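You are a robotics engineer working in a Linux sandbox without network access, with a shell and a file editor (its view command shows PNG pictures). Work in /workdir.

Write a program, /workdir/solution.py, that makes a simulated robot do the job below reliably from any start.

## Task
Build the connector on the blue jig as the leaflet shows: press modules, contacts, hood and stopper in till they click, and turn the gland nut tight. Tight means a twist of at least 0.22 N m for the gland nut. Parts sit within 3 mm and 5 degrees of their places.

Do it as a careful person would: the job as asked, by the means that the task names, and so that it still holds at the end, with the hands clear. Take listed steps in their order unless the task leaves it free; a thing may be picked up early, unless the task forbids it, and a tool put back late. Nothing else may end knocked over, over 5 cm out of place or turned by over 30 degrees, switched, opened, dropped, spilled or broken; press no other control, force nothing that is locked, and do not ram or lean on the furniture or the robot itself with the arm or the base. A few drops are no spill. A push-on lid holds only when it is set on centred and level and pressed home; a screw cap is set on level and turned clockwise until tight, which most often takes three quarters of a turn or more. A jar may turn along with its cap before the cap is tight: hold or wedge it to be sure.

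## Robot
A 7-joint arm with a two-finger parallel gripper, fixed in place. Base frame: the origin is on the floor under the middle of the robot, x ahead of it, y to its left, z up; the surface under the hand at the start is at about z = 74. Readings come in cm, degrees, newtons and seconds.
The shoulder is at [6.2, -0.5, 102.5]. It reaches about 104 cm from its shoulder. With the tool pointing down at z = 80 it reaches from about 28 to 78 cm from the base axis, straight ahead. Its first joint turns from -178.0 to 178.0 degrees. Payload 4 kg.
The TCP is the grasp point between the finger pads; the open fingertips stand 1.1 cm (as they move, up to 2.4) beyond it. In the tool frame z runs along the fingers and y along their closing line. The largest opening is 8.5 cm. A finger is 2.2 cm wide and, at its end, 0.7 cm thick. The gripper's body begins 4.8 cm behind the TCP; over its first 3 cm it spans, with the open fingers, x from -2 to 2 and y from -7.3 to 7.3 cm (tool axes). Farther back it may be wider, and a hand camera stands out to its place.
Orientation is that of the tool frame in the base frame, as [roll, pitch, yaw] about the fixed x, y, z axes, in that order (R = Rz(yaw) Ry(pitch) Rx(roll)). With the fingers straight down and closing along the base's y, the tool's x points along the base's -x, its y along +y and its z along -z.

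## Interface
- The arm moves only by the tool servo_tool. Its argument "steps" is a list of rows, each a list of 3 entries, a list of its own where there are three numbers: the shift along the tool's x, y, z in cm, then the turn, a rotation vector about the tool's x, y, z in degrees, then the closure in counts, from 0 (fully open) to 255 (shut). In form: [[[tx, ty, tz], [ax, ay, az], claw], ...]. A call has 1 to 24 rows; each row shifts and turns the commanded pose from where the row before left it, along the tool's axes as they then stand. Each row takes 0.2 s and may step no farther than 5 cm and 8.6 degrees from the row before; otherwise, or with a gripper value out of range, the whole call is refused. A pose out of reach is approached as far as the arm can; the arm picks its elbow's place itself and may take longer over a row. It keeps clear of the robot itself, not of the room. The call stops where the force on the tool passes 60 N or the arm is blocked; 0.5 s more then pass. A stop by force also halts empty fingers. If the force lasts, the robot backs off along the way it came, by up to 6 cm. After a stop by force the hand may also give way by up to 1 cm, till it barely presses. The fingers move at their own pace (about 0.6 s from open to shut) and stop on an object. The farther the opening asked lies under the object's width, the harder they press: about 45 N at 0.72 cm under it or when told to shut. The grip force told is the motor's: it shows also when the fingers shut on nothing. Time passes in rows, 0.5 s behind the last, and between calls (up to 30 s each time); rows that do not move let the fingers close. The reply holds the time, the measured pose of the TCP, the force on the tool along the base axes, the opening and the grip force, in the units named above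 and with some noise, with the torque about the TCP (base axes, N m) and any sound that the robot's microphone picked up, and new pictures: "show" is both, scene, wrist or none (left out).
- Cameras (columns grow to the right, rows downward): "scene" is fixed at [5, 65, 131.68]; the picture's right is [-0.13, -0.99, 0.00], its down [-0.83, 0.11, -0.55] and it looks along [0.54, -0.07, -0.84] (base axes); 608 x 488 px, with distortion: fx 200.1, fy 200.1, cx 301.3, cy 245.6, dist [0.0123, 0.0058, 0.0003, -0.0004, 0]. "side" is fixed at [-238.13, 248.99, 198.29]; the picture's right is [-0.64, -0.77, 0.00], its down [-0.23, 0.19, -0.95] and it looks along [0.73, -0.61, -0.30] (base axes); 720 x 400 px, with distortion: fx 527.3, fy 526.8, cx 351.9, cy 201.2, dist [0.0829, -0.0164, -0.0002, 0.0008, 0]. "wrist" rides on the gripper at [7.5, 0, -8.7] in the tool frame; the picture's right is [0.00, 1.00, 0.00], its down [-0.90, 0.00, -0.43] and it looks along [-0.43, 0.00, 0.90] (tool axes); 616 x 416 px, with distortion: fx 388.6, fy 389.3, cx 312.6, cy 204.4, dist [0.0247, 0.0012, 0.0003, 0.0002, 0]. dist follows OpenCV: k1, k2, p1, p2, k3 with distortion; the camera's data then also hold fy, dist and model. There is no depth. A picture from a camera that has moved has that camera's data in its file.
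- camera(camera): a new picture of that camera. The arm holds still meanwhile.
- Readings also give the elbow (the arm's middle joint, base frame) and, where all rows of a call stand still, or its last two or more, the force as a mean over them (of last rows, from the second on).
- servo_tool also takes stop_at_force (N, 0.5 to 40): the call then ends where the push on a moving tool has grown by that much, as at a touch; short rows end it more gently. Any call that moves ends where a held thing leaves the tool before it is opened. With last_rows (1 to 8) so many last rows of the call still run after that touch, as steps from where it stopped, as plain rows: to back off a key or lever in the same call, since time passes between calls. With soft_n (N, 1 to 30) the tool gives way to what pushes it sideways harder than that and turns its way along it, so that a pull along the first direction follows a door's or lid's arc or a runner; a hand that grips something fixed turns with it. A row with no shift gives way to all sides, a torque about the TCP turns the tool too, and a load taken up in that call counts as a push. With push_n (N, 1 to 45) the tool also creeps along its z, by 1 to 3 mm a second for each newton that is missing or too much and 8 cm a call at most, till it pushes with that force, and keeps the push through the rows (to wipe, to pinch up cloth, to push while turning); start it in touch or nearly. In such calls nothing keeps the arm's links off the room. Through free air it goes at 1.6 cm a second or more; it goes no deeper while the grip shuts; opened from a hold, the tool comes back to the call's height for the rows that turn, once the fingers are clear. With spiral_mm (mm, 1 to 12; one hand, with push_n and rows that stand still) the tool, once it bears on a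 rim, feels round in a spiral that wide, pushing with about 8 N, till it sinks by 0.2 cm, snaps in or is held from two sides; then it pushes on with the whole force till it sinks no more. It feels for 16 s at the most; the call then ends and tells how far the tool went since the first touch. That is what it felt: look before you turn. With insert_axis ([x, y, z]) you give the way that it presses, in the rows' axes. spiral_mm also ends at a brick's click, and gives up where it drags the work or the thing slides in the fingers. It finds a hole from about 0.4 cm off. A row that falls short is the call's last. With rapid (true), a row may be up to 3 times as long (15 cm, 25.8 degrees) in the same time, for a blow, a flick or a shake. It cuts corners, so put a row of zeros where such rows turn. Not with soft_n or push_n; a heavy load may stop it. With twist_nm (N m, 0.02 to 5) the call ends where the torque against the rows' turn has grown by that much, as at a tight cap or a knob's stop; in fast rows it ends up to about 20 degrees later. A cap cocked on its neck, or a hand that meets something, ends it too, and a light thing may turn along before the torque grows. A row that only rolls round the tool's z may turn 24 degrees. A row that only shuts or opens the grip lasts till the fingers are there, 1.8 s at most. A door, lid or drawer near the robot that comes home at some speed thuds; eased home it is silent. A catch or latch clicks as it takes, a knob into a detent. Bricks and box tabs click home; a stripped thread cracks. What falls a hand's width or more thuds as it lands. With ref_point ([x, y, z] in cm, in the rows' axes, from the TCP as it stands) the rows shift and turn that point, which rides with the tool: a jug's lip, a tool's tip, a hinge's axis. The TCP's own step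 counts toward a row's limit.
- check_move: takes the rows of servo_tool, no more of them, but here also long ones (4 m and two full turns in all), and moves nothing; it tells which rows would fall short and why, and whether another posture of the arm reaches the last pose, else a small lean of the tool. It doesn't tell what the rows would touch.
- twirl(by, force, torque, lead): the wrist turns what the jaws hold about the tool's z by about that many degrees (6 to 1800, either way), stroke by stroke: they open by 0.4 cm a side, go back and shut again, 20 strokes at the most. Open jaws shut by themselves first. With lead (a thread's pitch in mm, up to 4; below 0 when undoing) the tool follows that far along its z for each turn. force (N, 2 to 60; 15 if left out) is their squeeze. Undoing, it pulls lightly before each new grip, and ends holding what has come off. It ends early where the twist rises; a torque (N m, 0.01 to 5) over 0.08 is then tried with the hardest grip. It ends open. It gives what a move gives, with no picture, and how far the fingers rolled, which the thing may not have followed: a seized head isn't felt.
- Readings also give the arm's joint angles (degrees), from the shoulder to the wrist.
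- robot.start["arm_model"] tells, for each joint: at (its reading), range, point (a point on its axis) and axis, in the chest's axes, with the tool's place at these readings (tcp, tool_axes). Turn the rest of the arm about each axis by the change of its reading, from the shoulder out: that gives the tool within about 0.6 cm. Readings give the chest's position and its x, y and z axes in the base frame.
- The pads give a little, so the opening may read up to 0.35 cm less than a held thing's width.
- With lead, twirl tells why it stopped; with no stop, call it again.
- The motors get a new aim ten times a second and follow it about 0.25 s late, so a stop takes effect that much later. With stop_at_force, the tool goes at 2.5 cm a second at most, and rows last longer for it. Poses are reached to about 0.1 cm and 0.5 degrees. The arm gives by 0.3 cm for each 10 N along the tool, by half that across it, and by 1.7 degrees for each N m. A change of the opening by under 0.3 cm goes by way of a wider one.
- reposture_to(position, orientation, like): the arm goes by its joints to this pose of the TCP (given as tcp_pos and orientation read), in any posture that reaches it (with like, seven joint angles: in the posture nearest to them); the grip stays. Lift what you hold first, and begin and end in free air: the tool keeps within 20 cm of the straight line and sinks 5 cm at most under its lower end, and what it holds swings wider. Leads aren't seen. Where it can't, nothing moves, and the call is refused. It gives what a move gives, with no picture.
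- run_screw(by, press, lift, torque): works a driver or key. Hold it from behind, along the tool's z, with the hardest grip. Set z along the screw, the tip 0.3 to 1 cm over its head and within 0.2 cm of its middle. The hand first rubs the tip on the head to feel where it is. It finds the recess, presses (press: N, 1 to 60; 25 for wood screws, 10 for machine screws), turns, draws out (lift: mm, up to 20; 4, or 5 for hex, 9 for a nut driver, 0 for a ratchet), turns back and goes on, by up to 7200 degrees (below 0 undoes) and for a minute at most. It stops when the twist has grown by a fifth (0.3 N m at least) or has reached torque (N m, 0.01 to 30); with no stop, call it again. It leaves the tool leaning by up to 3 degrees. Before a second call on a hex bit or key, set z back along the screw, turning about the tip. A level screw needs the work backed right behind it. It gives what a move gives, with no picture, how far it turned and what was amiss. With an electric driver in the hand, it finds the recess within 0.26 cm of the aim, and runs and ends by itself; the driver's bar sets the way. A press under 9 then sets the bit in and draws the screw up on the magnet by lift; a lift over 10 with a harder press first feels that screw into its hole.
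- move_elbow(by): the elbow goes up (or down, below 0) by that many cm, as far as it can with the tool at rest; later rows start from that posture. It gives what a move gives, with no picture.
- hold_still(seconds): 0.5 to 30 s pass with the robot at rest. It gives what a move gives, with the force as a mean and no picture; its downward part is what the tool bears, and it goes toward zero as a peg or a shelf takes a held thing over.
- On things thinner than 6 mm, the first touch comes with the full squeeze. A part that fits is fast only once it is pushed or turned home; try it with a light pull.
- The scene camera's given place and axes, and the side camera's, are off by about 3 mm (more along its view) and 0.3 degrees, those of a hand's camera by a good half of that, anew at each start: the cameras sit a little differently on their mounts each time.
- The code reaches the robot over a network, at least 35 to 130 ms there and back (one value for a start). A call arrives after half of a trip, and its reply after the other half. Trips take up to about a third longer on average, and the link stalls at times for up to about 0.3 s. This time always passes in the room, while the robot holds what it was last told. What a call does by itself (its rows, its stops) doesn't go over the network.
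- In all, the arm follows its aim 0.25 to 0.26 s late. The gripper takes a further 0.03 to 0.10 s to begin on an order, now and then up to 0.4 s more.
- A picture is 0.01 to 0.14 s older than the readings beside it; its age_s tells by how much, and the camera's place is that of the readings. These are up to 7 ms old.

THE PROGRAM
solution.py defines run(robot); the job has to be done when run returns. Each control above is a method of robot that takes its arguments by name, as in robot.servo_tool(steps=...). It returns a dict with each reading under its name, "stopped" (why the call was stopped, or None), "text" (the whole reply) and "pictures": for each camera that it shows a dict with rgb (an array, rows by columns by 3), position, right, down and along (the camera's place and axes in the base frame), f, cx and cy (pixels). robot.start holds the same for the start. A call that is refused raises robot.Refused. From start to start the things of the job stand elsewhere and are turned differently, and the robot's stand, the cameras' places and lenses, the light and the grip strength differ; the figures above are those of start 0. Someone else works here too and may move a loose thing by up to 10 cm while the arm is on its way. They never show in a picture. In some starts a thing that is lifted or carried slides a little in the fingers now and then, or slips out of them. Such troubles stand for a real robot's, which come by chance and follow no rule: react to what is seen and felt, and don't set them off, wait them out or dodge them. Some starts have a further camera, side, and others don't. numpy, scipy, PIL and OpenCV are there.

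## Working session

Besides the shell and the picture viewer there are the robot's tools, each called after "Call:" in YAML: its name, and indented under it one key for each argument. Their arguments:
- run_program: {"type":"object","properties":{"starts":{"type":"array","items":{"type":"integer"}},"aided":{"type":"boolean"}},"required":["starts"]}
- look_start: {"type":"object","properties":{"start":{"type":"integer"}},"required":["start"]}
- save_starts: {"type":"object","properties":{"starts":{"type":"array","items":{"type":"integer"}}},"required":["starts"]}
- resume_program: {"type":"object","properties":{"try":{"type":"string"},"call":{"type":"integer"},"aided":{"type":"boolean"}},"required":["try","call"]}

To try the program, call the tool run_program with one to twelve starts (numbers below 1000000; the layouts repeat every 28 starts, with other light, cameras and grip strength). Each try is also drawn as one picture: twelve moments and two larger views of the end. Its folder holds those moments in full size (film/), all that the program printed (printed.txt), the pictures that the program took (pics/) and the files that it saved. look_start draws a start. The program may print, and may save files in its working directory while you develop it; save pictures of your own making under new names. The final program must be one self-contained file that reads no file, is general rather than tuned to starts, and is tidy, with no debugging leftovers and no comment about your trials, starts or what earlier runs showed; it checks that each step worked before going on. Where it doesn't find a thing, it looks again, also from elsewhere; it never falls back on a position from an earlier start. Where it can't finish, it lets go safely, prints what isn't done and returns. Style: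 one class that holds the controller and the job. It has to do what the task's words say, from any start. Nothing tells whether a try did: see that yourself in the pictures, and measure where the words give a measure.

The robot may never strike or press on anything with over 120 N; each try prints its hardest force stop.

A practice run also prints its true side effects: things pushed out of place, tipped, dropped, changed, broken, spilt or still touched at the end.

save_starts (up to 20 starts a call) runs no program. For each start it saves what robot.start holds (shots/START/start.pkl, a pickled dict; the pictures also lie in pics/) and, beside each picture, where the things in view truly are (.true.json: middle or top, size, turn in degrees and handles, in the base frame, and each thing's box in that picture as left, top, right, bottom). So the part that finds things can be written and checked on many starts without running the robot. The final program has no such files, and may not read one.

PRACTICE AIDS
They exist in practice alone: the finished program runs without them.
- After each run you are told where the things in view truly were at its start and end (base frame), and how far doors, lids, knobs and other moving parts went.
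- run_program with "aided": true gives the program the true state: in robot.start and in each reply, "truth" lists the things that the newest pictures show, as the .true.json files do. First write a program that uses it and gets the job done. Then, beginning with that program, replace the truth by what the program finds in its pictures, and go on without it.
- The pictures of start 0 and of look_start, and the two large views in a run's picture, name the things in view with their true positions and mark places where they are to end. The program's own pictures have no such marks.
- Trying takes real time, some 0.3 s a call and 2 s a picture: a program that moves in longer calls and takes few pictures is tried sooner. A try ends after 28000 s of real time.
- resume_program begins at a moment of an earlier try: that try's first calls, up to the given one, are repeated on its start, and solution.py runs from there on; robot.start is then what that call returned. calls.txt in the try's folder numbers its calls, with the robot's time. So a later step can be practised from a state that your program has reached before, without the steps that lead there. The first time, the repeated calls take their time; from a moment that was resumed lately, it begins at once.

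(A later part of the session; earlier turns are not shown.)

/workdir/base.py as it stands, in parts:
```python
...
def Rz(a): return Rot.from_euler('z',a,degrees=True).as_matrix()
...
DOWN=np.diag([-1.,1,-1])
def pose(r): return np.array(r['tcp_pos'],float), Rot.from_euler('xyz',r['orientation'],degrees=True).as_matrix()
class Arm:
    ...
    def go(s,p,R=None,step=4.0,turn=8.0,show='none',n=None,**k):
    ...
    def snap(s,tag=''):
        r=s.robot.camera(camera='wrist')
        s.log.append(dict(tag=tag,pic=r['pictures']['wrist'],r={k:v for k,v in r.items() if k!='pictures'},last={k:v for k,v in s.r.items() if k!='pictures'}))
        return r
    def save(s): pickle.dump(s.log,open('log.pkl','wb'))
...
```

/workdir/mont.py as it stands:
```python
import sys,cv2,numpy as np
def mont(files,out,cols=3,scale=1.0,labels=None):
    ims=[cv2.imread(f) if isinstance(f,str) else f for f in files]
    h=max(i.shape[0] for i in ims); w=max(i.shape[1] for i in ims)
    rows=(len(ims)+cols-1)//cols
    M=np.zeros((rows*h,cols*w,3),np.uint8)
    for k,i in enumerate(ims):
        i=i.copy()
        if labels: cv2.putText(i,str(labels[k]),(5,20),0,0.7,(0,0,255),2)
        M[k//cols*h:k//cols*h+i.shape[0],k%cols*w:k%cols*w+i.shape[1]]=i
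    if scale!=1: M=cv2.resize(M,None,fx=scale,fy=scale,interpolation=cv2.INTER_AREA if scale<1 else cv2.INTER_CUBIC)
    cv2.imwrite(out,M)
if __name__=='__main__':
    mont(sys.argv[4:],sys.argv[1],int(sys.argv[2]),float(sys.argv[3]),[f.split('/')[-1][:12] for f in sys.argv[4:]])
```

View /workdir/tmp/a.png

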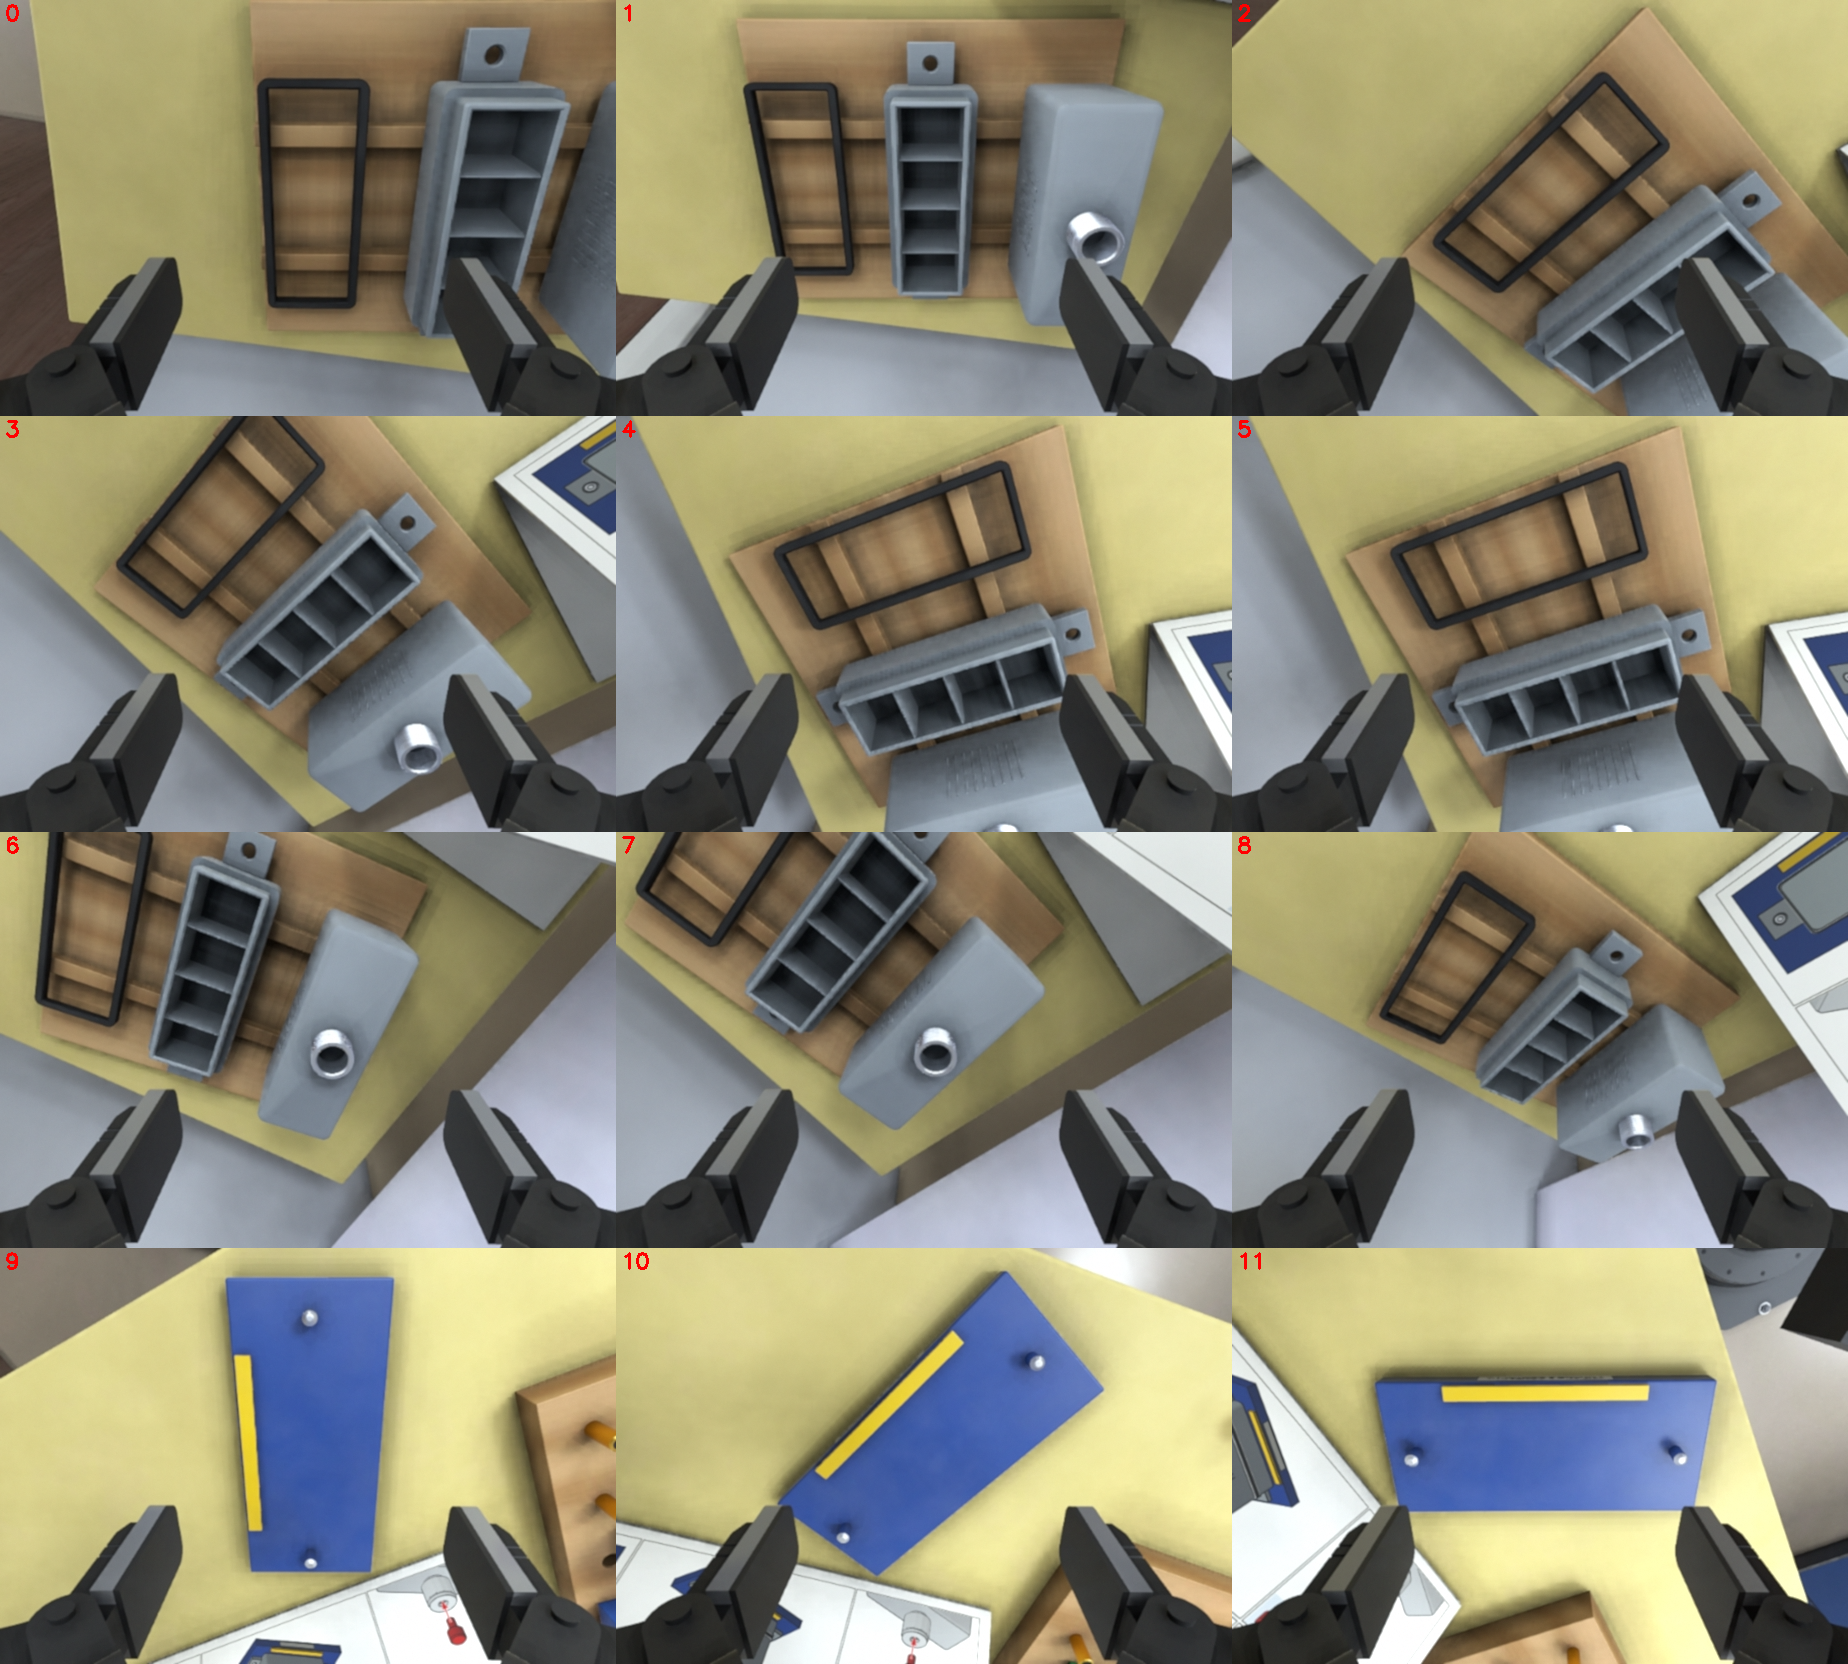

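View /workdir/tmp/b.png

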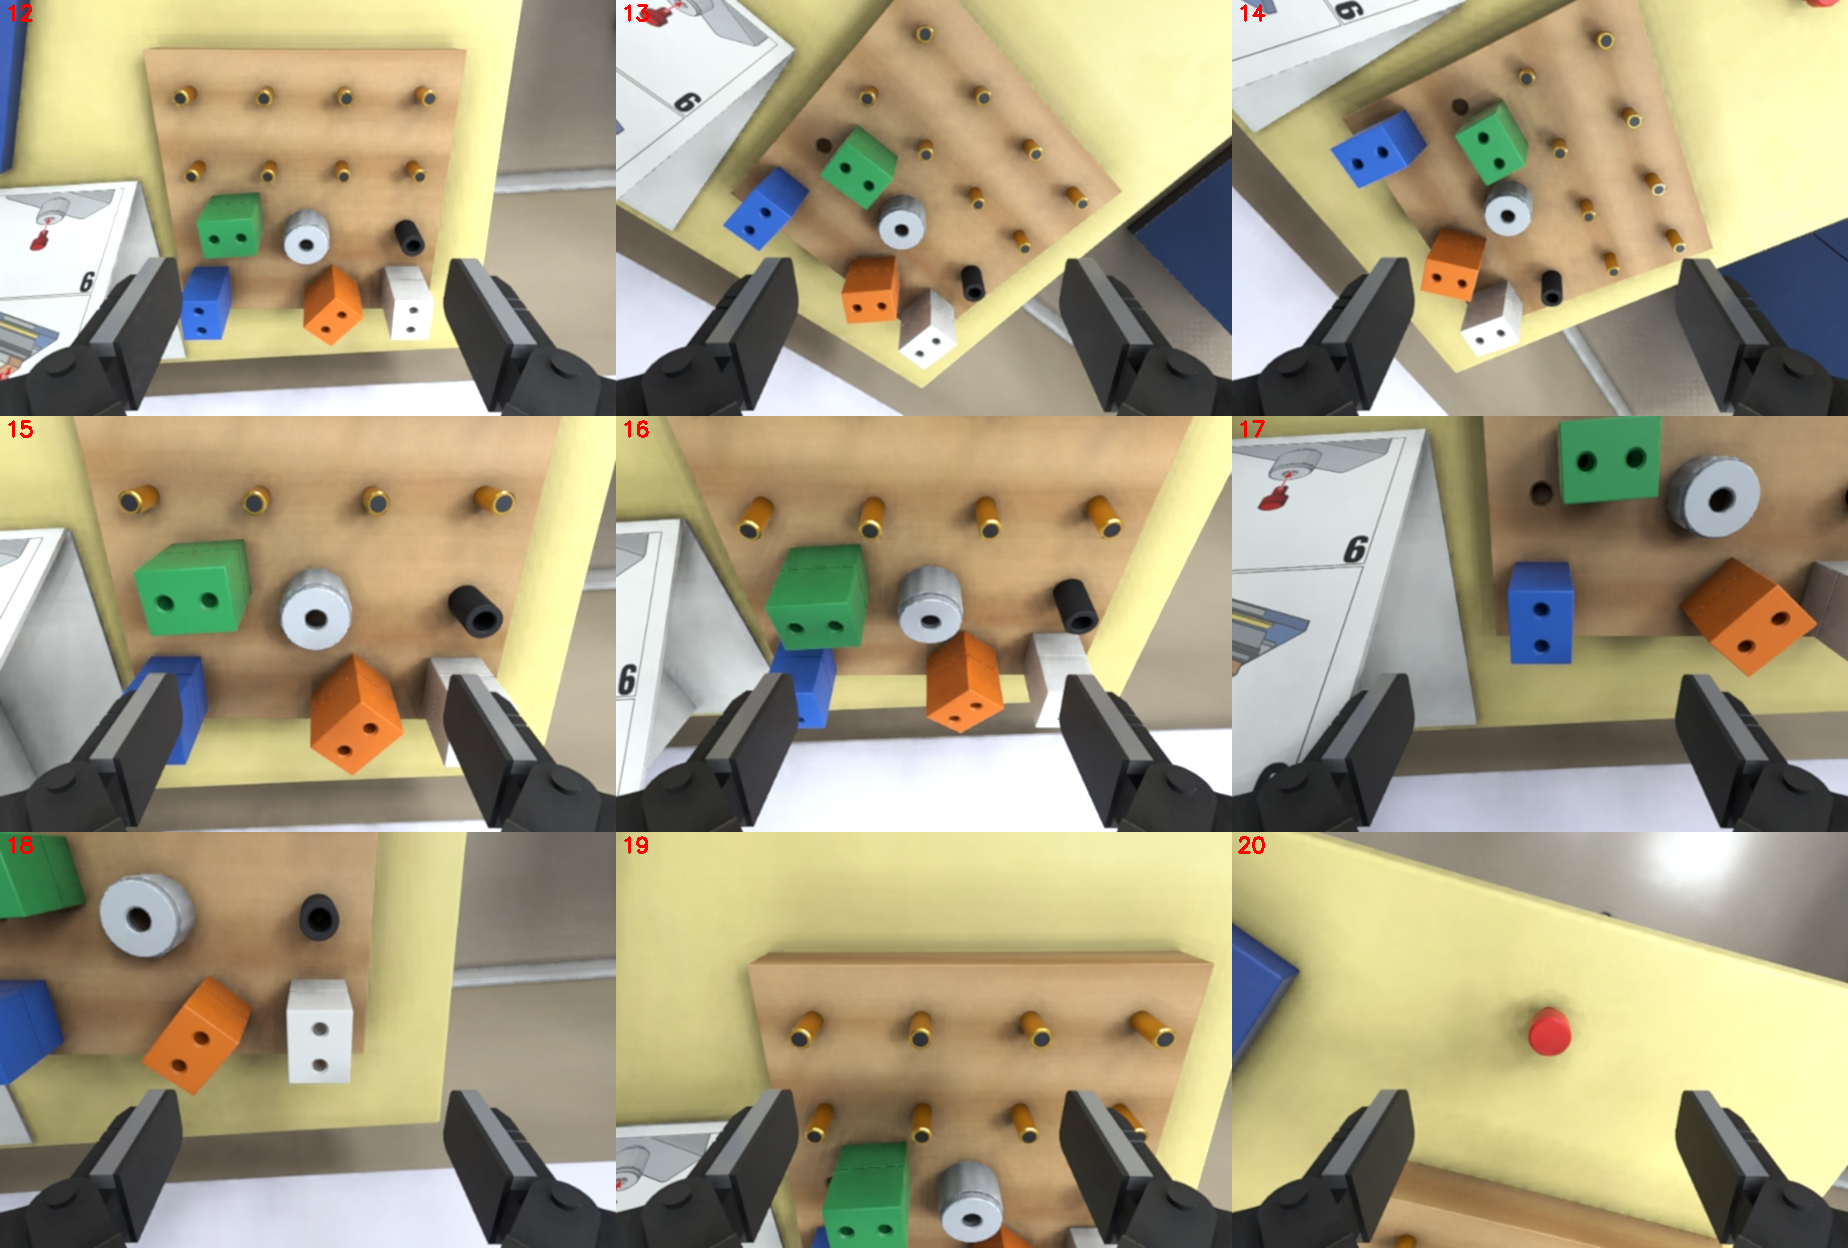

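```bash
cd /workdir; cat > kin.py <<'E'
class Kin:
    def __init__(s,start):
        m=start['arm_model']
        s.at=np.array(m['at']); s.pt=np.array(m['point']); s.ax=np.array(m['axis']); s.ax/=np.linalg.norm(s.ax,axis=1)[:,None]
        s.tcp=np.array(m['tcp']); s.R0=Rot.from_matrix(np.array(m['tool_axes']).T).as_matrix(); s.c=np.array(start['chest position']); s.C=np.array(start['chest axes']).T
    def fk(s,q):
        R=np.eye(3); t=np.zeros(3); P=[];A=[]
        for i in range(7):
            P.append(R@s.pt[i]+t); A.append(R@s.ax[i])
            Q=cv2.Rodrigues(s.ax[i]*np.radians(q[i]-s.at[i]))[0]
            t=t+R@(s.pt[i]-Q@s.pt[i]); R=R@Q
        return s.C@(R@s.tcp+t)+s.c, s.C@R@s.R0, np.array(P)@s.C.T+s.c, np.array(A)@s.C.T
    def ik(s,p,R,q):
        q=np.array(q,float); q[2]=0; free=[0,1,3,4,5,6]
        for it in range(60):
            pp,RR,P,A=s.fk(q)
            e=np.r_[p-pp,30*cv2.Rodrigues(R@RR.T)[0].ravel()]
            if np.linalg.norm(e)<0.02: break
            J=np.r_[np.cross(A,pp-P).T,30*A.T][:,free]
            d=np.degrees(np.linalg.solve(J.T@J+np.eye(6),J.T@e)); q[free]+=d*min(1,20/np.abs(d).max())
        q=(q+180)%360-180
        return q,np.linalg.norm(e)
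E
python3 - <<'E'
exec(open('/workdir/base.py').read()); exec(open('/workdir/kin.py').read())
S=[pickle.load(open(f'/workdir/shots/{i}/start.pkl','rb')) for i in range(30)]
for j in (0,1,22):
    k=Kin(S[j])
    print(np.round([k.fk(s['joint angles'])[0]-s['tcp_pos'] for s in S[:6]],2).tolist())
    print(np.round(k.fk(np.zeros(7))[2],2).tolist(),np.round(k.fk(np.zeros(7))[0],2),np.round(k.fk(np.zeros(7))[3],2).tolist())
for s in S[:8]:
    p,R=pose(s); c=s['pictures']['wrist']
    print(np.round(R.T@(c['position']-p),2),np.round(R.T@c['along'],4),np.round(R.T@c['right'],4),c['f'],c['cx'],c['dist'])
E
cat > e1.py <<'E'
def run(robot):
    a=Arm(robot); k=Kin(robot.start)
    a.go([a.p[0],a.p[1],106])
    p=np.array([38,22,106.]); R=Rz(35+180)@DOWN
    q,e=k.ik(p,R,[35,20,0,90,0,70,0]); print(q,e)
    r=robot.reposture_to(position=list(p),orientation=list(Rot.from_matrix(R).as_euler('xyz',degrees=True)),like=list(q)); print(r['text']); a.r=r; a.p,a.R=pose(r)
    def show(t,r): print(t,r['time'],r['tcp_pos'],r['orientation'],r['force'],r['joint angles'])
    z=[[0,0,0],[0,0,0],0]
    for i in range(2): show('hold',robot.hold_still(seconds=0.5))
    for i in range(2): show('zero',robot.servo_tool(steps=[z]))
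    a.go([33,28,90],Rz(180)@DOWN)
    for i in range(2): show('hold',robot.hold_still(seconds=0.5))
    for i in range(3): show('zero',robot.servo_tool(steps=[z]))
    for d in (.05,.05,.05,.05,.05,-.05,-.05,-.05,-.05,-.05,.2,-.2,1,-1):
        show('x%+.2f'%d,robot.servo_tool(steps=[[[d,0,0],[0,0,0],0]]))
    for d in (.1,.1,.1,.1,-.1,-.1,-.1,-.1,1,-1):
        show('y%+.2f'%d,robot.servo_tool(steps=[[[0,d,0],[0,0,0],0]]))
    for d in (.3,.3,.3,-.3,-.3,-.3):
        show('rx%+.2f'%d,robot.servo_tool(steps=[[[0,0,0],[d,0,0],0]]))
    for c in (50,100,150,200,225,255,0):
        r=robot.servo_tool(steps=[[[0,0,0],[0,0,0],c]]); print(c,r['time'],r['grip_width'],r['finger_force'],r['tcp_pos']); a.snap(str(c))
    print(r.keys())
    print(robot.check_move(steps=[[[30,0,0],[0,0,0],0],[[30,0,0],[0,0,0],0]]))
    a.save()
E
cat base.py kin.py e1.py > solution.py
```

```text
[[-0.02, 0.0, -0.04], [0.03, 0.01, 0.03], [0.01, 0.05, 0.04], [-0.05, 0.0, -0.01], [0.04, -0.03, -0.02], [0.02, 0.06, 0.04]]
[[6.0, -0.0, 89.64], [6.0, -0.54, 102.48], [6.0, -1.18, 123.52], [6.0, -0.54, 144.56], [6.0, 0.09, 165.4], [6.01, 0.12, 175.99], [6.01, 0.14, 192.73]] [6.0100e+00 1.4000e-01 2.0694e+02] [[0.0, 0.0, 1.0], [0.0, 1.0, 0.0], [-0.0, 0.0, -1.0], [0.0, 1.0, 0.0], [-0.0, -0.0, -1.0], [0.0, 1.0, 0.0], [-0.0, 0.0, -1.0]]
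[[-0.03, -0.01, -0.03], [0.01, -0.01, 0.05], [-0.0, 0.04, 0.04], [-0.06, -0.01, 0.0], [0.02, -0.04, -0.01], [0.01, 0.05, 0.05]]
[[5.98, -0.01, 89.65], [5.98, -0.55, 102.49], [5.99, -1.18, 123.53], [5.98, -0.55, 144.57], [5.99, 0.09, 165.41], [5.99, 0.11, 176.0], [5.99, 0.13, 192.74]] [6.0000e+00 1.3000e-01 2.0695e+02] [[0.0, 0.0, 1.0], [0.0, 1.0, 0.0], [-0.0, 0.0, -1.0], [0.0, 1.0, -0.0], [-0.0, -0.0, -1.0], [0.0, 1.0, -0.0], [-0.0, -0.0, -1.0]]
[[-0.0, 0.0, -0.05], [0.04, 0.01, 0.02], [0.03, 0.05, 0.02], [-0.03, 0.0, -0.02], [0.05, -0.03, -0.03], [0.03, 0.06, 0.03]]
[[6.01, 0.0, 89.62], [6.01, -0.53, 102.46], [6.01, -1.17, 123.5], [6.01, -0.54, 144.53], [6.01, 0.1, 165.38], [6.01, 0.12, 175.97], [6.01, 0.13, 192.72]] [6.0100e+00 1.3000e-01 2.0692e+02] [[0.0, 0.0, 1.0], [0.0, 1.0, 0.0], [0.0, 0.0, -1.0], [0.0, 1.0, -0.0], [-0.0, -0.0, -1.0], [0.0, 1.0, 0.0], [-0.0, 0.0, -1.0]]
[ 7.8  -0.07 -8.58] [-4.299e-01 -6.000e-04  9.029e-01] [-6.e-04  1.e+00  4.e-04] 388.6 312.6 [0.0247 0.0012 0.0003 0.0002 0.    ]
[ 7.39  0.2  -8.58] [-0.43   -0.      0.9028] [-4.e-04  1.e+00 -2.e-04] 388.6 312.6 [0.0247 0.0012 0.0003 0.0002 0.    ]
[ 7.73  0.11 -8.61] [-0.429   0.0011  0.9033] [-4.0e-04  1.0e+00 -1.3e-03] 388.6 312.6 [0.0247 0.0012 0.0003 0.0002 0.    ]
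[ 7.4   0.2  -8.58] [-4.299e-01  9.000e-04  9.030e-01] [-3.0e-04  1.0e+00 -1.2e-03] 388.6 312.6 [0.0247 0.0012 0.0003 0.0002 0.    ]
[ 7.67 -0.15 -8.6 ] [-0.43   -0.0019  0.9028] [-0.0011  1.      0.0017] 388.6 312.6 [0.0247 0.0012 0.0003 0.0002 0.    ]
[ 7.53  0.29 -8.56] [-0.4308  0.0012  0.9025] [ 2.0e-04  1.0e+00 -1.2e-03] 388.6 312.6 [0.0247 0.0012 0.0003 0.0002 0.    ]
[ 7.58 -0.24 -8.56] [-4.301e-01 -5.000e-04  9.028e-01] [-3.e-04  1.e+00  4.e-04] 388.6 312.6 [0.0247 0.0012 0.0003 0.0002 0.    ]
[ 7.31 -0.04 -8.6 ] [-4.300e-01 -1.000e-04  9.028e-01] [-1.4e-03  1.0e+00 -6.0e-04] 388.6 312.6 [0.0247 0.0012 0.0003 0.0002 0.    ]
```

Call:
run_program:
  starts: [2]

```text
start 2: the program ran to its end; ended at 54 s after 57 calls; force stops 0; side effects: none; picture: runs/006_start2/film.png
truly, at the start (base frame, cm): connector jig middle [30.6, 32.9, 75.4], turned 18.0 degrees; connector housing middle [72.2, 8.5, 78.1], turned -36.0 degrees; housing gasket middle [67.2, 1.6, 76.5], turned -36.0 degrees; orange module middle [29.0, 65.6, 79.0], turned -89.0 degrees; white module middle [25.0, 69.8, 79.0], turned -49.0 degrees; blue module middle [35.3, 58.1, 79.0], turned -49.0 degrees; green module middle [28.4, 55.5, 79.0], turned -135.0 degrees; connector hood middle [77.3, 15.5, 80.2], turned -36.0 degrees; gland nut middle [26.2, 60.5, 78.0], turned -49.0 degrees; connector shell rest middle [72.2, 8.5, 75.1], turned -36.0 degrees; connector leaflet middle [54.4, 40.2, 87.3], turned -45.0 degrees
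truly, at the end (base frame, cm): connector jig middle [30.6, 32.9, 75.4], turned 18.0 degrees; connector housing middle [72.2, 8.5, 78.1], turned -36.0 degrees; orange module middle [29.0, 65.6, 79.0], turned -89.0 degrees; white module middle [25.0, 69.8, 79.0], turned -49.0 degrees; blue module middle [35.3, 58.1, 79.0], turned -49.0 degrees; green module middle [28.4, 55.5, 79.0], turned -135.0 degrees; power contact middle [23.5, 47.8, 76.7], turned -49.0 degrees; connector hood middle [77.3, 15.5, 80.2], turned -36.0 degrees; gland nut middle [26.2, 60.5, 78.0], turned -49.0 degrees; gland stopper middle [11.2, 41.4, 75.3], turned -132.0 degrees; connector leaflet middle [54.4, 40.2, 87.3], turned -45.0 degrees; connector parts block middle [24.3, 58.8, 75.6], turned -49.0 degrees
44.3]
y+0.10 34.2 [33.11, 27.79, 90.0] [180.0, -0.1, -0.1] [0.5, 0.7, -0.3] [48.1, 21.1, 3.3, 110.3, -1.5, 48.6, -44.1]
y+0.10 35.0 [33.12, 27.67, 90.02] [180.0, -0.1, -0.1] [0.1, -0.1, 0.8] [48.0, 21.0, 3.3, 110.5, -1.5, 48.5, -43.9]
y-0.10 36.0 [33.03, 27.75, 90.01] [180.0, -0.1, 0.0] [0.8, 0.0, 0.1] [48.2, 21.0, 3.3, 110.5, -1.5, 48.5, -44.1]
y-0.10 36.8 [33.02, 27.88, 90.02] [180.0, -0.1, 0.0] [-0.2, -0.8, -0.2] [48.3, 21.1, 3.3, 110.3, -1.5, 48.6, -44.3]
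y-0.10 37.6 [33.08, 27.95, 90.0] [180.0, -0.1, 0.0] [0.9, -0.6, -0.1] [48.3, 21.2, 3.3, 110.1, -1.5, 48.7, -44.3]
y-0.10 38.5 [33.03, 28.09, 90.0] [180.0, -0.1, 0.0] [0.1, -0.9, 0.2] [48.5, 21.3, 3.3, 110.0, -1.5, 48.7, -44.5]
y+1.00 39.3 [33.0, 27.07, 89.99] [-179.9, -0.1, 0.0] [0.1, 0.2, 0.1] [47.5, 20.4, 3.3, 111.4, -1.5, 48.1, -43.4]
y-1.00 40.2 [32.99, 28.07, 89.99] [179.9, -0.1, 0.0] [0.4, -0.1, 0.2] [48.5, 21.2, 3.2, 110.1, -1.4, 48.7, -44.6]
rx+0.30 41.0 [33.0, 28.08, 90.0] [-180.0, -0.1, 0.0] [0.0, 0.8, -0.3] [48.4, 21.2, 3.2, 110.1, -1.4, 48.7, -44.5]
rx+0.30 41.8 [33.03, 28.03, 90.02] [-179.3, 0.0, 0.0] [0.2, 0.3, 0.1] [47.7, 20.9, 3.0, 110.5, -2.1, 48.1, -43.6]
rx+0.30 42.7 [33.03, 28.03, 90.02] [-179.3, 0.0, 0.0] [0.5, 0.4, -0.2] [47.7, 20.9, 3.0, 110.5, -2.1, 48.1, -43.6]
rx-0.30 43.5 [33.03, 28.03, 90.01] [-179.3, 0.0, 0.0] [-0.9, -0.2, -0.1] [47.7, 20.9, 3.0, 110.5, -2.1, 48.1, -43.6]
rx-0.30 44.4 [33.03, 28.03, 90.01] [-179.3, 0.0, 0.0] [1.0, 0.4, 0.1] [47.7, 20.9, 3.0, 110.5, -2.1, 48.1, -43.6]
rx-0.30 45.2 [33.03, 28.05, 90.01] [180.0, -0.1, 0.0] [0.1, -1.0, -0.6] [48.4, 21.2, 3.2, 110.1, -1.4, 48.7, -44.5]
50 46.2 6.81 0.0 [33.03, 28.05, 90.01]
100 47.4 5.21 0.0 [33.03, 28.05, 90.01]
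150 48.6 3.55 0.0 [33.03, 28.05, 90.01]
200 49.8 1.77 0.1 [33.03, 28.05, 90.01]
225 51.0 1.0 0.0 [33.03, 28.05, 90.01]
255 52.2 0.02 21.6 [33.03, 28.05, 90.01]
0 53.8 8.5 0.2 [33.03, 28.05, 90.01]
dict_keys(['stopped', 'text', 'time', 'tcp_pos', 'orientation', 'force', 'mean force', 'wrist_torque', 'grip_width', 'finger_force', 'joint angles', 'elbow', "joints allow a turn about the tool's z of", 'chest position', 'chest axes', 'pictures'])
{'stopped': None, 'text': 'would fall short: row 2 (row 2: joint 4 at its end (1 is at the shoulder); short by 21.4 cm and 0.0 degrees; no clear posture reaches the last pose from here)', 'would fall short': 'row 2 (row 2: joint 4 at its end (1 is at the shoulder); short by 21.4 cm and 0.0 degrees; no clear posture reaches the last pose from here)', 'pictures': {}}
```

```bash
cd /workdir; head -60 $(ls -d runs/* | tail -1)/printed.txt | cut -c1-170
```

```text
go [ 48.15   7.67 106.  ] err [-0.02  0.08  0.09] [-0.1 -0.1 -0. ] F [-0.7, 0.2, -0.2] J [-25.3, 24.6, -54.3, 83.1, 19.9, 82.2, 150.9]
[3.43211135e+01 1.11428379e+01 0.00000000e+00 9.13839918e+01
 2.22286509e-03 7.74689257e+01 6.91517110e-01] 0.005367193457698796
time: 9.4
tcp_pos: [38.02, 21.98, 105.98]
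orientation: [-180.0, 0.1, 35.1]
force: [0.6, -0.4, 0.2]
wrist_torque: [0.04, 0.01, 0.01]
grip_width: 8.5
finger_force: 0.1
joint angles: [33.6, 11.3, -0.9, 91.2, 0.2, 77.6, 0.6]
elbow: [13.01, 3.94, 143.4]
chest position: [0.01, 0.01, 102.48]
chest axes: [[1.0, 0.0, 0.0], [0.0, 1.0, 0.0], [0.0, 0.0, 1.0]]
hold 10.6 [38.02, 21.98, 105.98] [-180.0, 0.1, 35.1] [0.0, -0.2, 0.2] [33.5, 11.3, -0.9, 91.2, 0.2, 77.6, 0.6]
hold 11.7 [38.02, 21.98, 105.98] [-180.0, 0.1, 35.1] [-0.3, -0.7, -0.3] [33.5, 11.3, -1.0, 91.2, 0.2, 77.6, 0.6]
zero 12.5 [38.02, 21.98, 105.98] [-180.0, 0.1, 35.1] [0.6, 0.5, 0.1] [33.5, 11.3, -0.9, 91.2, 0.2, 77.6, 0.6]
zero 13.3 [38.03, 21.98, 105.98] [-180.0, 0.1, 35.1] [0.1, 0.7, 0.3] [33.5, 11.3, -0.9, 91.2, 0.2, 77.6, 0.6]
go [33. 28. 90.] err [0.14 0.29 0.01] [-0.3  0.1  0.1] F [0.5, 0.1, 0.3] J [48.9, 21.7, 3.5, 109.4, -1.3, 49.1, -44.9]
hold 16.1 [33.14, 28.33, 90.0] [-180.0, -0.1, 0.0] [-0.1, -0.5, -0.4] [48.7, 21.6, 3.4, 109.6, -1.5, 48.8, -44.6]
hold 17.2 [33.14, 28.33, 89.99] [-180.0, -0.1, 0.0] [0.1, 0.0, 0.1] [48.7, 21.6, 3.4, 109.6, -1.5, 48.8, -44.5]
zero 18.1 [33.14, 28.33, 89.99] [-180.0, -0.1, 0.0] [0.9, -0.4, 0.1] [48.7, 21.6, 3.4, 109.6, -1.5, 48.8, -44.5]
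zero 18.9 [33.14, 28.32, 89.99] [-180.0, -0.1, 0.0] [0.0, 0.0, 0.0] [48.7, 21.6, 3.4, 109.6, -1.5, 48.8, -44.5]
zero 19.8 [33.14, 28.33, 89.99] [-180.0, -0.1, 0.0] [0.1, -0.1, 0.1] [48.7, 21.6, 3.4, 109.6, -1.5, 48.8, -44.5]
x+0.05 20.6 [33.19, 28.2, 89.98] [-180.0, -0.1, 0.0] [-0.3, -0.1, 0.4] [48.5, 21.5, 3.4, 109.7, -1.5, 48.7, -44.4]
x+0.05 21.4 [33.18, 28.21, 89.98] [-180.0, -0.1, 0.0] [0.0, -0.5, 0.2] [48.5, 21.5, 3.4, 109.7, -1.5, 48.8, -44.4]
x+0.05 22.3 [33.25, 28.14, 89.96] [-180.0, -0.1, -0.1] [0.7, -0.3, -0.3] [48.3, 21.5, 3.4, 109.7, -1.5, 48.8, -44.2]
x+0.05 23.1 [33.24, 28.15, 89.96] [-180.0, -0.1, 0.0] [-0.5, 0.3, -0.4] [48.4, 21.5, 3.4, 109.7, -1.5, 48.8, -44.2]
x+0.05 23.9 [33.24, 28.15, 89.96] [-180.0, -0.1, 0.0] [0.2, -0.6, -0.3] [48.4, 21.5, 3.4, 109.7, -1.5, 48.8, -44.2]
x-0.05 24.8 [33.24, 28.15, 89.96] [-180.0, -0.1, 0.0] [-0.3, -0.2, 0.5] [48.4, 21.5, 3.4, 109.7, -1.5, 48.8, -44.2]
x-0.05 25.6 [33.2, 28.09, 89.97] [-180.0, -0.1, 0.0] [0.5, 0.1, -0.2] [48.3, 21.4, 3.4, 109.9, -1.5, 48.7, -44.2]
x-0.05 26.5 [33.11, 28.11, 89.96] [-180.0, -0.1, 0.0] [-0.2, 1.3, 0.2] [48.5, 21.4, 3.4, 109.9, -1.5, 48.7, -44.3]
x-0.05 27.3 [33.1, 28.12, 89.97] [-180.0, -0.1, 0.0] [0.5, -0.5, 0.2] [48.5, 21.4, 3.4, 109.9, -1.5, 48.7, -44.4]
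x-0.05 28.3 [33.02, 28.11, 90.01] [-180.0, -0.1, 0.0] [0.0, 0.4, -0.8] [48.5, 21.3, 3.4, 110.0, -1.5, 48.7, -44.4]
x+0.20 29.1 [33.22, 28.1, 90.01] [-180.0, -0.1, -0.1] [1.0, 0.3, 0.1] [48.4, 21.4, 3.4, 109.7, -1.5, 48.8, -44.3]
x-0.20 30.0 [33.0, 28.08, 90.0] [-180.0, -0.1, 0.0] [-0.8, -0.5, 0.4] [48.5, 21.2, 3.3, 110.1, -1.5, 48.6, -44.4]
x+1.00 30.9 [34.0, 28.11, 90.02] [-180.0, -0.1, 0.0] [0.6, 0.0, -0.1] [47.5, 22.0, 3.4, 108.7, -1.6, 49.3, -43.3]
x-1.00 31.7 [33.03, 28.1, 89.98] [-180.0, -0.2, 0.0] [-0.2, -0.6, -0.6] [48.5, 21.3, 3.3, 110.1, -1.4, 48.6, -44.5]
y+0.10 32.5 [32.98, 28.01, 89.99] [180.0, -0.1, 0.0] [0.5, 0.0, -0.6] [48.5, 21.1, 3.3, 110.2, -1.5, 48.6, -44.4]
y+0.10 33.4 [33.07, 27.95, 90.01] [180.0, -0.1, 0.0] [0.4, 0.1, -0.2] [48.3, 21.2, 3.3, 110.2, -1.5, 48.6, -44.3]
y+0.10 34.2 [33.11, 27.79, 90.0] [180.0, -0.1, -0.1] [0.5, 0.7, -0.3] [48.1, 21.1, 3.3, 110.3, -1.5, 48.6, -44.1]
y+0.10 35.0 [33.12, 27.67, 90.02] [180.0, -0.1, -0.1] [0.1, -0.1, 0.8] [48.0, 21.0, 3.3, 110.5, -1.5, 48.5, -43.9]
y-0.10 36.0 [33.03, 27.75, 90.01] [180.0, -0.1, 0.0] [0.8, 0.0, 0.1] [48.2, 21.0, 3.3, 110.5, -1.5, 48.5, -44.1]
y-0.10 36.8 [33.02, 27.88, 90.02] [180.0, -0.1, 0.0] [-0.2, -0.8, -0.2] [48.3, 21.1, 3.3, 110.3, -1.5, 48.6, -44.3]
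y-0.10 37.6 [33.08, 27.95, 90.0] [180.0, -0.1, 0.0] [0.9, -0.6, -0.1] [48.3, 21.2, 3.3, 110.1, -1.5, 48.7, -44.3]
y-0.10 38.5 [33.03, 28.09, 90.0] [180.0, -0.1, 0.0] [0.1, -0.9, 0.2] [48.5, 21.3, 3.3, 110.0, -1.5, 48.7, -44.5]
y+1.00 39.3 [33.0, 27.07, 89.99] [-179.9, -0.1, 0.0] [0.1, 0.2, 0.1] [47.5, 20.4, 3.3, 111.4, -1.5, 48.1, -43.4]
y-1.00 40.2 [32.99, 28.07, 89.99] [179.9, -0.1, 0.0] [0.4, -0.1, 0.2] [48.5, 21.2, 3.2, 110.1, -1.4, 48.7, -44.6]
rx+0.30 41.0 [33.0, 28.08, 90.0] [-180.0, -0.1, 0.0] [0.0, 0.8, -0.3] [48.4, 21.2, 3.2, 110.1, -1.4, 48.7, -44.5]
rx+0.30 41.8 [33.03, 28.03, 90.02] [-179.3, 0.0, 0.0] [0.2, 0.3, 0.1] [47.7, 20.9, 3.0, 110.5, -2.1, 48.1, -43.6]
rx+0.30 42.7 [33.03, 28.03, 90.02] [-179.3, 0.0, 0.0] [0.5, 0.4, -0.2] [47.7, 20.9, 3.0, 110.5, -2.1, 48.1, -43.6]
rx-0.30 43.5 [33.03, 28.03, 90.01] [-179.3, 0.0, 0.0] [-0.9, -0.2, -0.1] [47.7, 20.9, 3.0, 110.5, -2.1, 48.1, -43.6]
rx-0.30 44.4 [33.03, 28.03, 90.01] [-179.3, 0.0, 0.0] [1.0, 0.4, 0.1] [47.7, 20.9, 3.0, 110.5, -2.1, 48.1, -43.6]
rx-0.30 45.2 [33.03, 28.05, 90.01] [180.0, -0.1, 0.0] [0.1, -1.0, -0.6] [48.4, 21.2, 3.2, 110.1, -1.4, 48.7, -44.5]
50 46.2 6.81 0.0 [33.03, 28.05, 90.01]
100 47.4 5.21 0.0 [33.03, 28.05, 90.01]
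150 48.6 3.55 0.0 [33.03, 28.05, 90.01]
200 49.8 1.77 0.1 [33.03, 28.05, 90.01]
225 51.0 1.0 0.0 [33.03, 28.05, 90.01]
255 52.2 0.02 21.6 [33.03, 28.05, 90.01]
```

```bash
cd /workdir; python3 - <<'E'
exec(open('/workdir/base.py').read()); exec(open('/workdir/kin.py').read())
np.set_printoptions(suppress=True)
L=pickle.load(open('runs/005_start2/log.pkl','rb'))
for l in L[::2]:
    p,R=pose(l['last']); c=l['pic']
    print(np.round(R.T@(c['position']-p),2),np.round(R.T@c['along'],4),np.round(R.T@c['right'],4),c['age_s'])
for i in range(0,30,2):
    s=pickle.load(open(f'/workdir/shots/{i}/start.pkl','rb'))
    p,R=pose(s); c=s['pictures']['wrist']
    print(i,np.round(R.T@(c['position']-p),2),np.round(R.T@c['along'],4),np.round(R.T@c['right'],4))
from mont import *
L=pickle.load(open('runs/006_start2/log.pkl','rb'))
mont([l['pic']['rgb'][:,:,::-1] for l in L[1:]],'tmp/a.png',3,0.8,[l['tag'] for l in L[1:]])
E
```

```text
[ 7.75 -0.06 -8.58] [-0.4294 -0.0003  0.9031] [-0.0003  1.      0.0002] 0.05
[ 7.73  0.13 -8.61] [-0.43   -0.0003  0.9028] [-0.0003  1.      0.0001] 0.024
[ 7.62  0.2  -8.59] [-0.43    0.0012  0.9028] [-0.0009  1.     -0.0018] 0.019
[ 7.72  0.06 -8.62] [-0.429  -0.0012  0.9033] [-0.002   1.      0.0004] 0.024
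[ 7.72  0.11 -8.63] [-0.4302 -0.0007  0.9027] [-0.0017  1.     -0.0001] 0.034
[ 7.5   0.21 -8.61] [-0.4297  0.0002  0.9029] [-0.0004  1.     -0.0004] 0.037
[ 7.55  0.21 -8.6 ] [-0.4297  0.0001  0.9029] [-0.001   1.     -0.0006] 0.044
[ 7.38  0.14 -8.61] [-0.4312  0.0011  0.9023] [-0.0005  1.     -0.0014] 0.05
[ 7.65  0.2  -8.65] [-0.4305  0.001   0.9026] [-0.0008  0.9999 -0.0015] 0.019
[ 7.59  0.21 -8.58] [-0.429   0.0011  0.9034] [-0.0008  1.     -0.0017] 0.043
[ 7.55  0.24 -8.58] [-0.4302  0.0013  0.9027] [ 0.0002  1.     -0.0013] 0.022
0 [ 7.8  -0.07 -8.58] [-0.4299 -0.0006  0.9029] [-0.0006  1.      0.0004]
2 [ 7.73  0.11 -8.61] [-0.429   0.0011  0.9033] [-0.0004  1.     -0.0013]
4 [ 7.67 -0.15 -8.6 ] [-0.43   -0.0019  0.9028] [-0.0011  1.      0.0017]
6 [ 7.58 -0.24 -8.56] [-0.4301 -0.0005  0.9028] [-0.0003  1.      0.0004]
8 [ 7.35  0.15 -8.62] [-0.4311 -0.0005  0.9024] [0.0007 1.     0.0009]
10 [ 7.66  0.12 -8.6 ] [-0.4309  0.0014  0.9024] [ 0.0006  1.     -0.0014]
12 [ 7.3  -0.08 -8.58] [-0.4313 -0.0003  0.9022] [-0.0006  1.      0.    ]
14 [ 7.65  0.2  -8.58] [-0.4313 -0.0014  0.9023] [-0.0011  1.      0.001 ]
16 [ 7.5  -0.21 -8.6 ] [-0.4312 -0.0012  0.9023] [0.0003 1.     0.0015]
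18 [ 7.6   0.12 -8.64] [-0.431   0.      0.9024] [-0.0002  1.     -0.0001]
20 [ 7.69  0.07 -8.64] [-0.4298  0.0001  0.9029] [-0.0007  1.     -0.0004]
22 [ 7.46 -0.17 -8.64] [-0.4311  0.0001  0.9023] [-0.0002  1.     -0.0001]
24 [ 7.46  0.18 -8.65] [-0.4301 -0.0003  0.9028] [0.0002 1.     0.0005]
26 [ 7.68 -0.16 -8.58] [-0.4287 -0.001   0.9034] [-0.0001  1.      0.0011]
28 [ 7.49 -0.17 -8.63] [-0.4306 -0.001   0.9025] [-0.0018  1.      0.0003]
```

View /workdir/tmp/a.png

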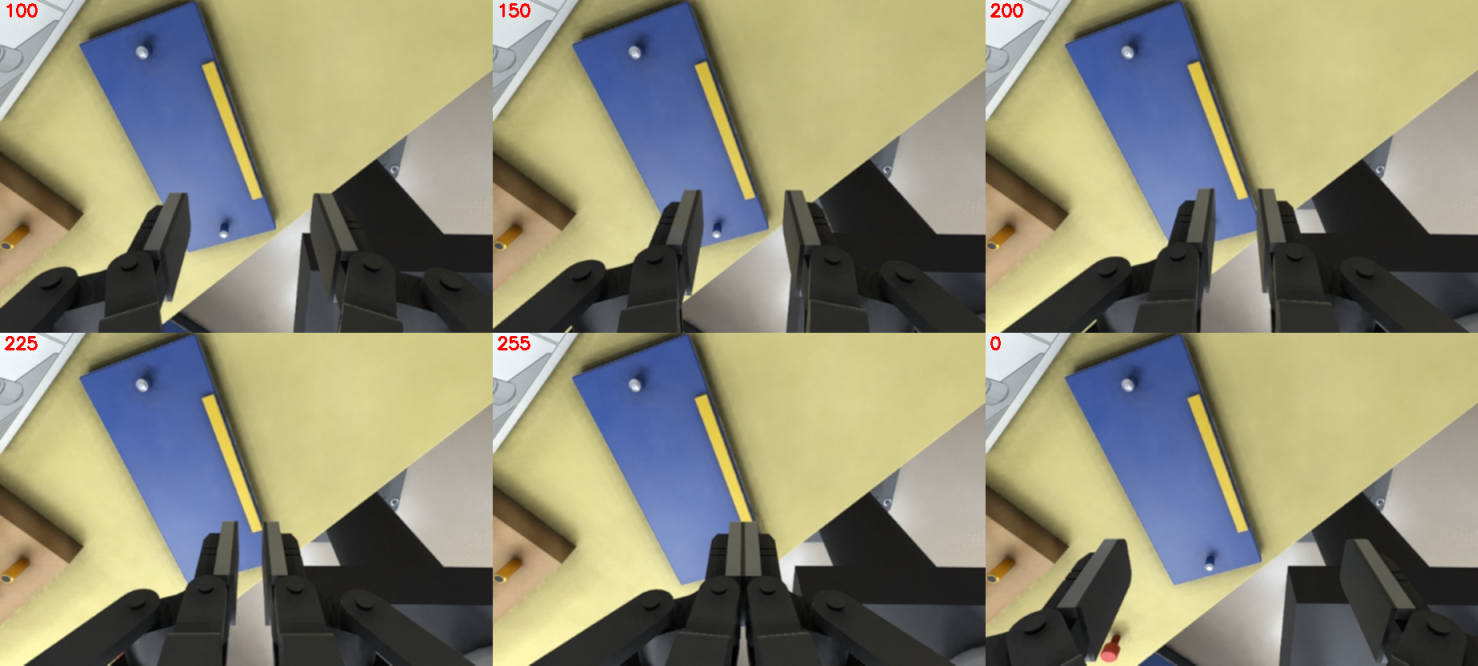

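```bash
cd /workdir; cat > vis0.py <<'E'
exec(open('/workdir/base.py').read())
from scipy.optimize import least_squares
from scipy.ndimage import map_coordinates
from mont import mont
np.set_printoptions(suppress=True,precision=3,linewidth=170)
M0=np.array([[0,1,0],[-.9029,0,-.4299],[-.4299,0,.9029]]).T
C0=np.array([7.52,0,-8.6])
class View:
    def __init__(s,l):
        s.pic=l['pic']; s.p,s.R=pose(l['last']); s.rgb=s.pic['rgb']; s.m=np.zeros(6); s.width=l['last']['grip_width']
        s.img=cv2.GaussianBlur(s.rgb.astype(np.float32),(0,0),0.6)
    def cam(s,m=None):
        m=s.m if m is None else m
        return s.p+s.R@(C0+m[:3]), s.R@M0@cv2.Rodrigues(np.radians(m[3:6]))[0]
    def proj(s,X,m=None):
        c,R=s.cam(m); Y=(X-c)@R; x=Y[...,0]/Y[...,2]; y=Y[...,1]/Y[...,2]; k1,k2,p1,p2,_=s.pic['dist']; r=x*x+y*y; d=1+k1*r+k2*r*r
        return np.stack([s.pic['f']*(x*d+2*p1*x*y+p2*(r+2*x*x))+s.pic['cx'],s.pic['fy']*(y*d+p1*(r+2*y*y)+2*p2*x*y)+s.pic['cy']],-1)
    def rect(s,c,yaw,w,h,res=0.02):
        u,v=np.meshgrid(np.arange(-w/2,w/2,res),np.arange(h/2,-h/2,-res))
        X=np.stack([u,v,0*u],-1)@Rz(yaw).T+c
        q=s.proj(X).astype(np.float32)
        return cv2.remap(s.rgb,q[...,0],q[...,1],cv2.INTER_CUBIC)
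def circle(r,z,c=(0,0),n=24):
    a=np.arange(n)*2*np.pi/n
    return np.c_[c[0]+r*np.cos(a),c[1]+r*np.sin(a),z+0*a],np.c_[np.cos(a),np.sin(a),0*a]
def rectm(a,b,z,c=(0,0),gap=0.3,n=(14,8)):
    P=[];N=[]
    for s in(-1,1):
        for t in np.linspace(-1,1,n[0]): P.append([c[0]+t*(a-gap),c[1]+s*b,z]);N.append([0,s,0])
        for t in np.linspace(-1,1,n[1]): P.append([c[0]+s*a,c[1]+t*(b-gap),z]);N.append([s,0,0])
    return np.array(P,float),np.array(N,float)
def cat(*m): return np.concatenate([a[0] for a in m]),np.concatenate([a[1] for a in m])
def place(m,x,y,yaw): return m[0]@Rz(yaw).T+[x,y,0],m[1]@Rz(yaw).T
def edges(v,P,N,rng,m=None,pol=0):
    q=v.proj(P,m); T=np.cross([0,0,1],N); t=v.proj(P+.01*T,m)-q; n=np.c_[t[:,1],-t[:,0]]; n/=np.linalg.norm(n,axis=1)[:,None]
    n*=np.sign(((v.proj(P+.01*N,m)-q)*n).sum(1))[:,None]
    s=np.arange(-rng-.5,rng+.51,.25); S=(q[:,None]+s[None,:,None]*n[:,None]).astype(np.float32)
    I=cv2.remap(v.img,S[...,0],S[...,1],cv2.INTER_CUBIC); D=I[:,4:]-I[:,:-4]
    g=np.linalg.norm(D,axis=2) if pol==0 else pol*D.sum(2)/1.7
    k=g[:,1:-1].argmax(1)+1; i=np.arange(len(k)); a,b,c=g[i,k-1],g[i,k],g[i,k+1]
    d=s[2:-2][k]+.25*np.clip(.5*(a-c)/np.minimum(a-2*b+c,-1e-6),-1,1)
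    ok=(b>4)&(b>=a)&(b>=c)&(q[:,0]>4)&(q[:,0]<611)&(q[:,1]>4)&(q[:,1]<411)&~((q[:,1]>250)&(np.abs(q[:,0]-312)>120))
    return q+d[:,None]*n,n,ok
def gfit(groups,x0,rngs=(6,4,2.5,2),mount=None,verbose=True):
    "groups: (view, fn(x)->(P,N), polarity); the last six of x are the mount if mount is None"
    x=np.array(x0,float); mm=(lambda x:x[-6:]) if mount is None else (lambda x:mount)
    for rng in rngs:
        E=[edges(v,*f(x),rng,mm(x),pol) for v,f,pol in groups]
        def res(x): return np.concatenate([((v.proj(f(x)[0],mm(x))-e)*n).sum(1)[ok] for (v,f,_),(e,n,ok) in zip(groups,E)]+[0.05*(x-x0)])
        r=least_squares(res,x,loss='cauchy',f_scale=max(.4,rng/5),max_nfev=15); x=r.x
    if verbose: print('n',len(r.fun),'mad',np.median(np.abs(r.fun)).round(3))
    return x
def draw(v,P,m=None,s=3,box=None):
    im=cv2.resize(v.rgb[:,:,::-1],None,fx=s,fy=s,interpolation=cv2.INTER_CUBIC); q=(v.proj(P,m)+.5)*s-.5
    for a in q: cv2.circle(im,(int(round(a[0])),int(round(a[1]))),1,(255,0,255),-1)
    return im
E
cat > t1.py <<'E'
from vis0 import *
L=pickle.load(open('runs/005_start2/log.pkl','rb')); V=[View(l) for l in L]
C=[[13.3,59.5],[17.2,63.0],[16.7,55.6],[20.6,59.0],[20.1,51.7],[24.0,55.1],[23.5,47.8],[27.5,51.2]]
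x0=np.r_[np.ravel(C),78.9,0.37,np.zeros(6)]
f=lambda x:cat(*[circle(x[17],x[16],x[2*i:2*i+2],16) for i in range(8)])
J=[30.6,32.9,18]
x0=np.r_[np.ravel(C),78.9,0.37,J,10,4.5,75.2,np.zeros(6)]
g=lambda x:place(rectm(x[21],x[22],x[23]),*x[18:21])
x=gfit([(V[i],f,1) for i in (12,13,14,15,16,19)]+[(V[i],g,0) for i in (9,10,11)],x0,(7,5,3,2))
print(x)
np.save('tmp/m2.npy',x[-6:])
for v in V: v.m=x[-6:]
mont([V[i].rect(np.array(c),y,w,h,r)[:,:,::-1] for i,c,y,w,h,r in [(9,[30.6,32.9,75.2],18,22,11,.025),(11,[30.6,32.9,75.2],18,22,11,.025),(1,[72.2,8.5,80],-36,22,11,.025),(4,[72.2,8.5,80],-36,22,11,.025),(6,[77.3,15.5,82.6],-36,22,11,.025),(3,[77.3,15.5,82.6],-36,22,11,.025)]],'tmp/a.png',2)
E
python3 t1.py
```

```text
n 754 mad 0.21
[13.229 59.55  17.144 62.984 16.667 55.637 20.575 59.078 20.105 51.731 24.012 55.17  23.543 47.819 27.459 51.254 78.86   0.335 30.531 32.993 18.286 10.012  4.445 75.244
  0.037  0.03  -0.502 -0.005  0.008 -0.269]
```

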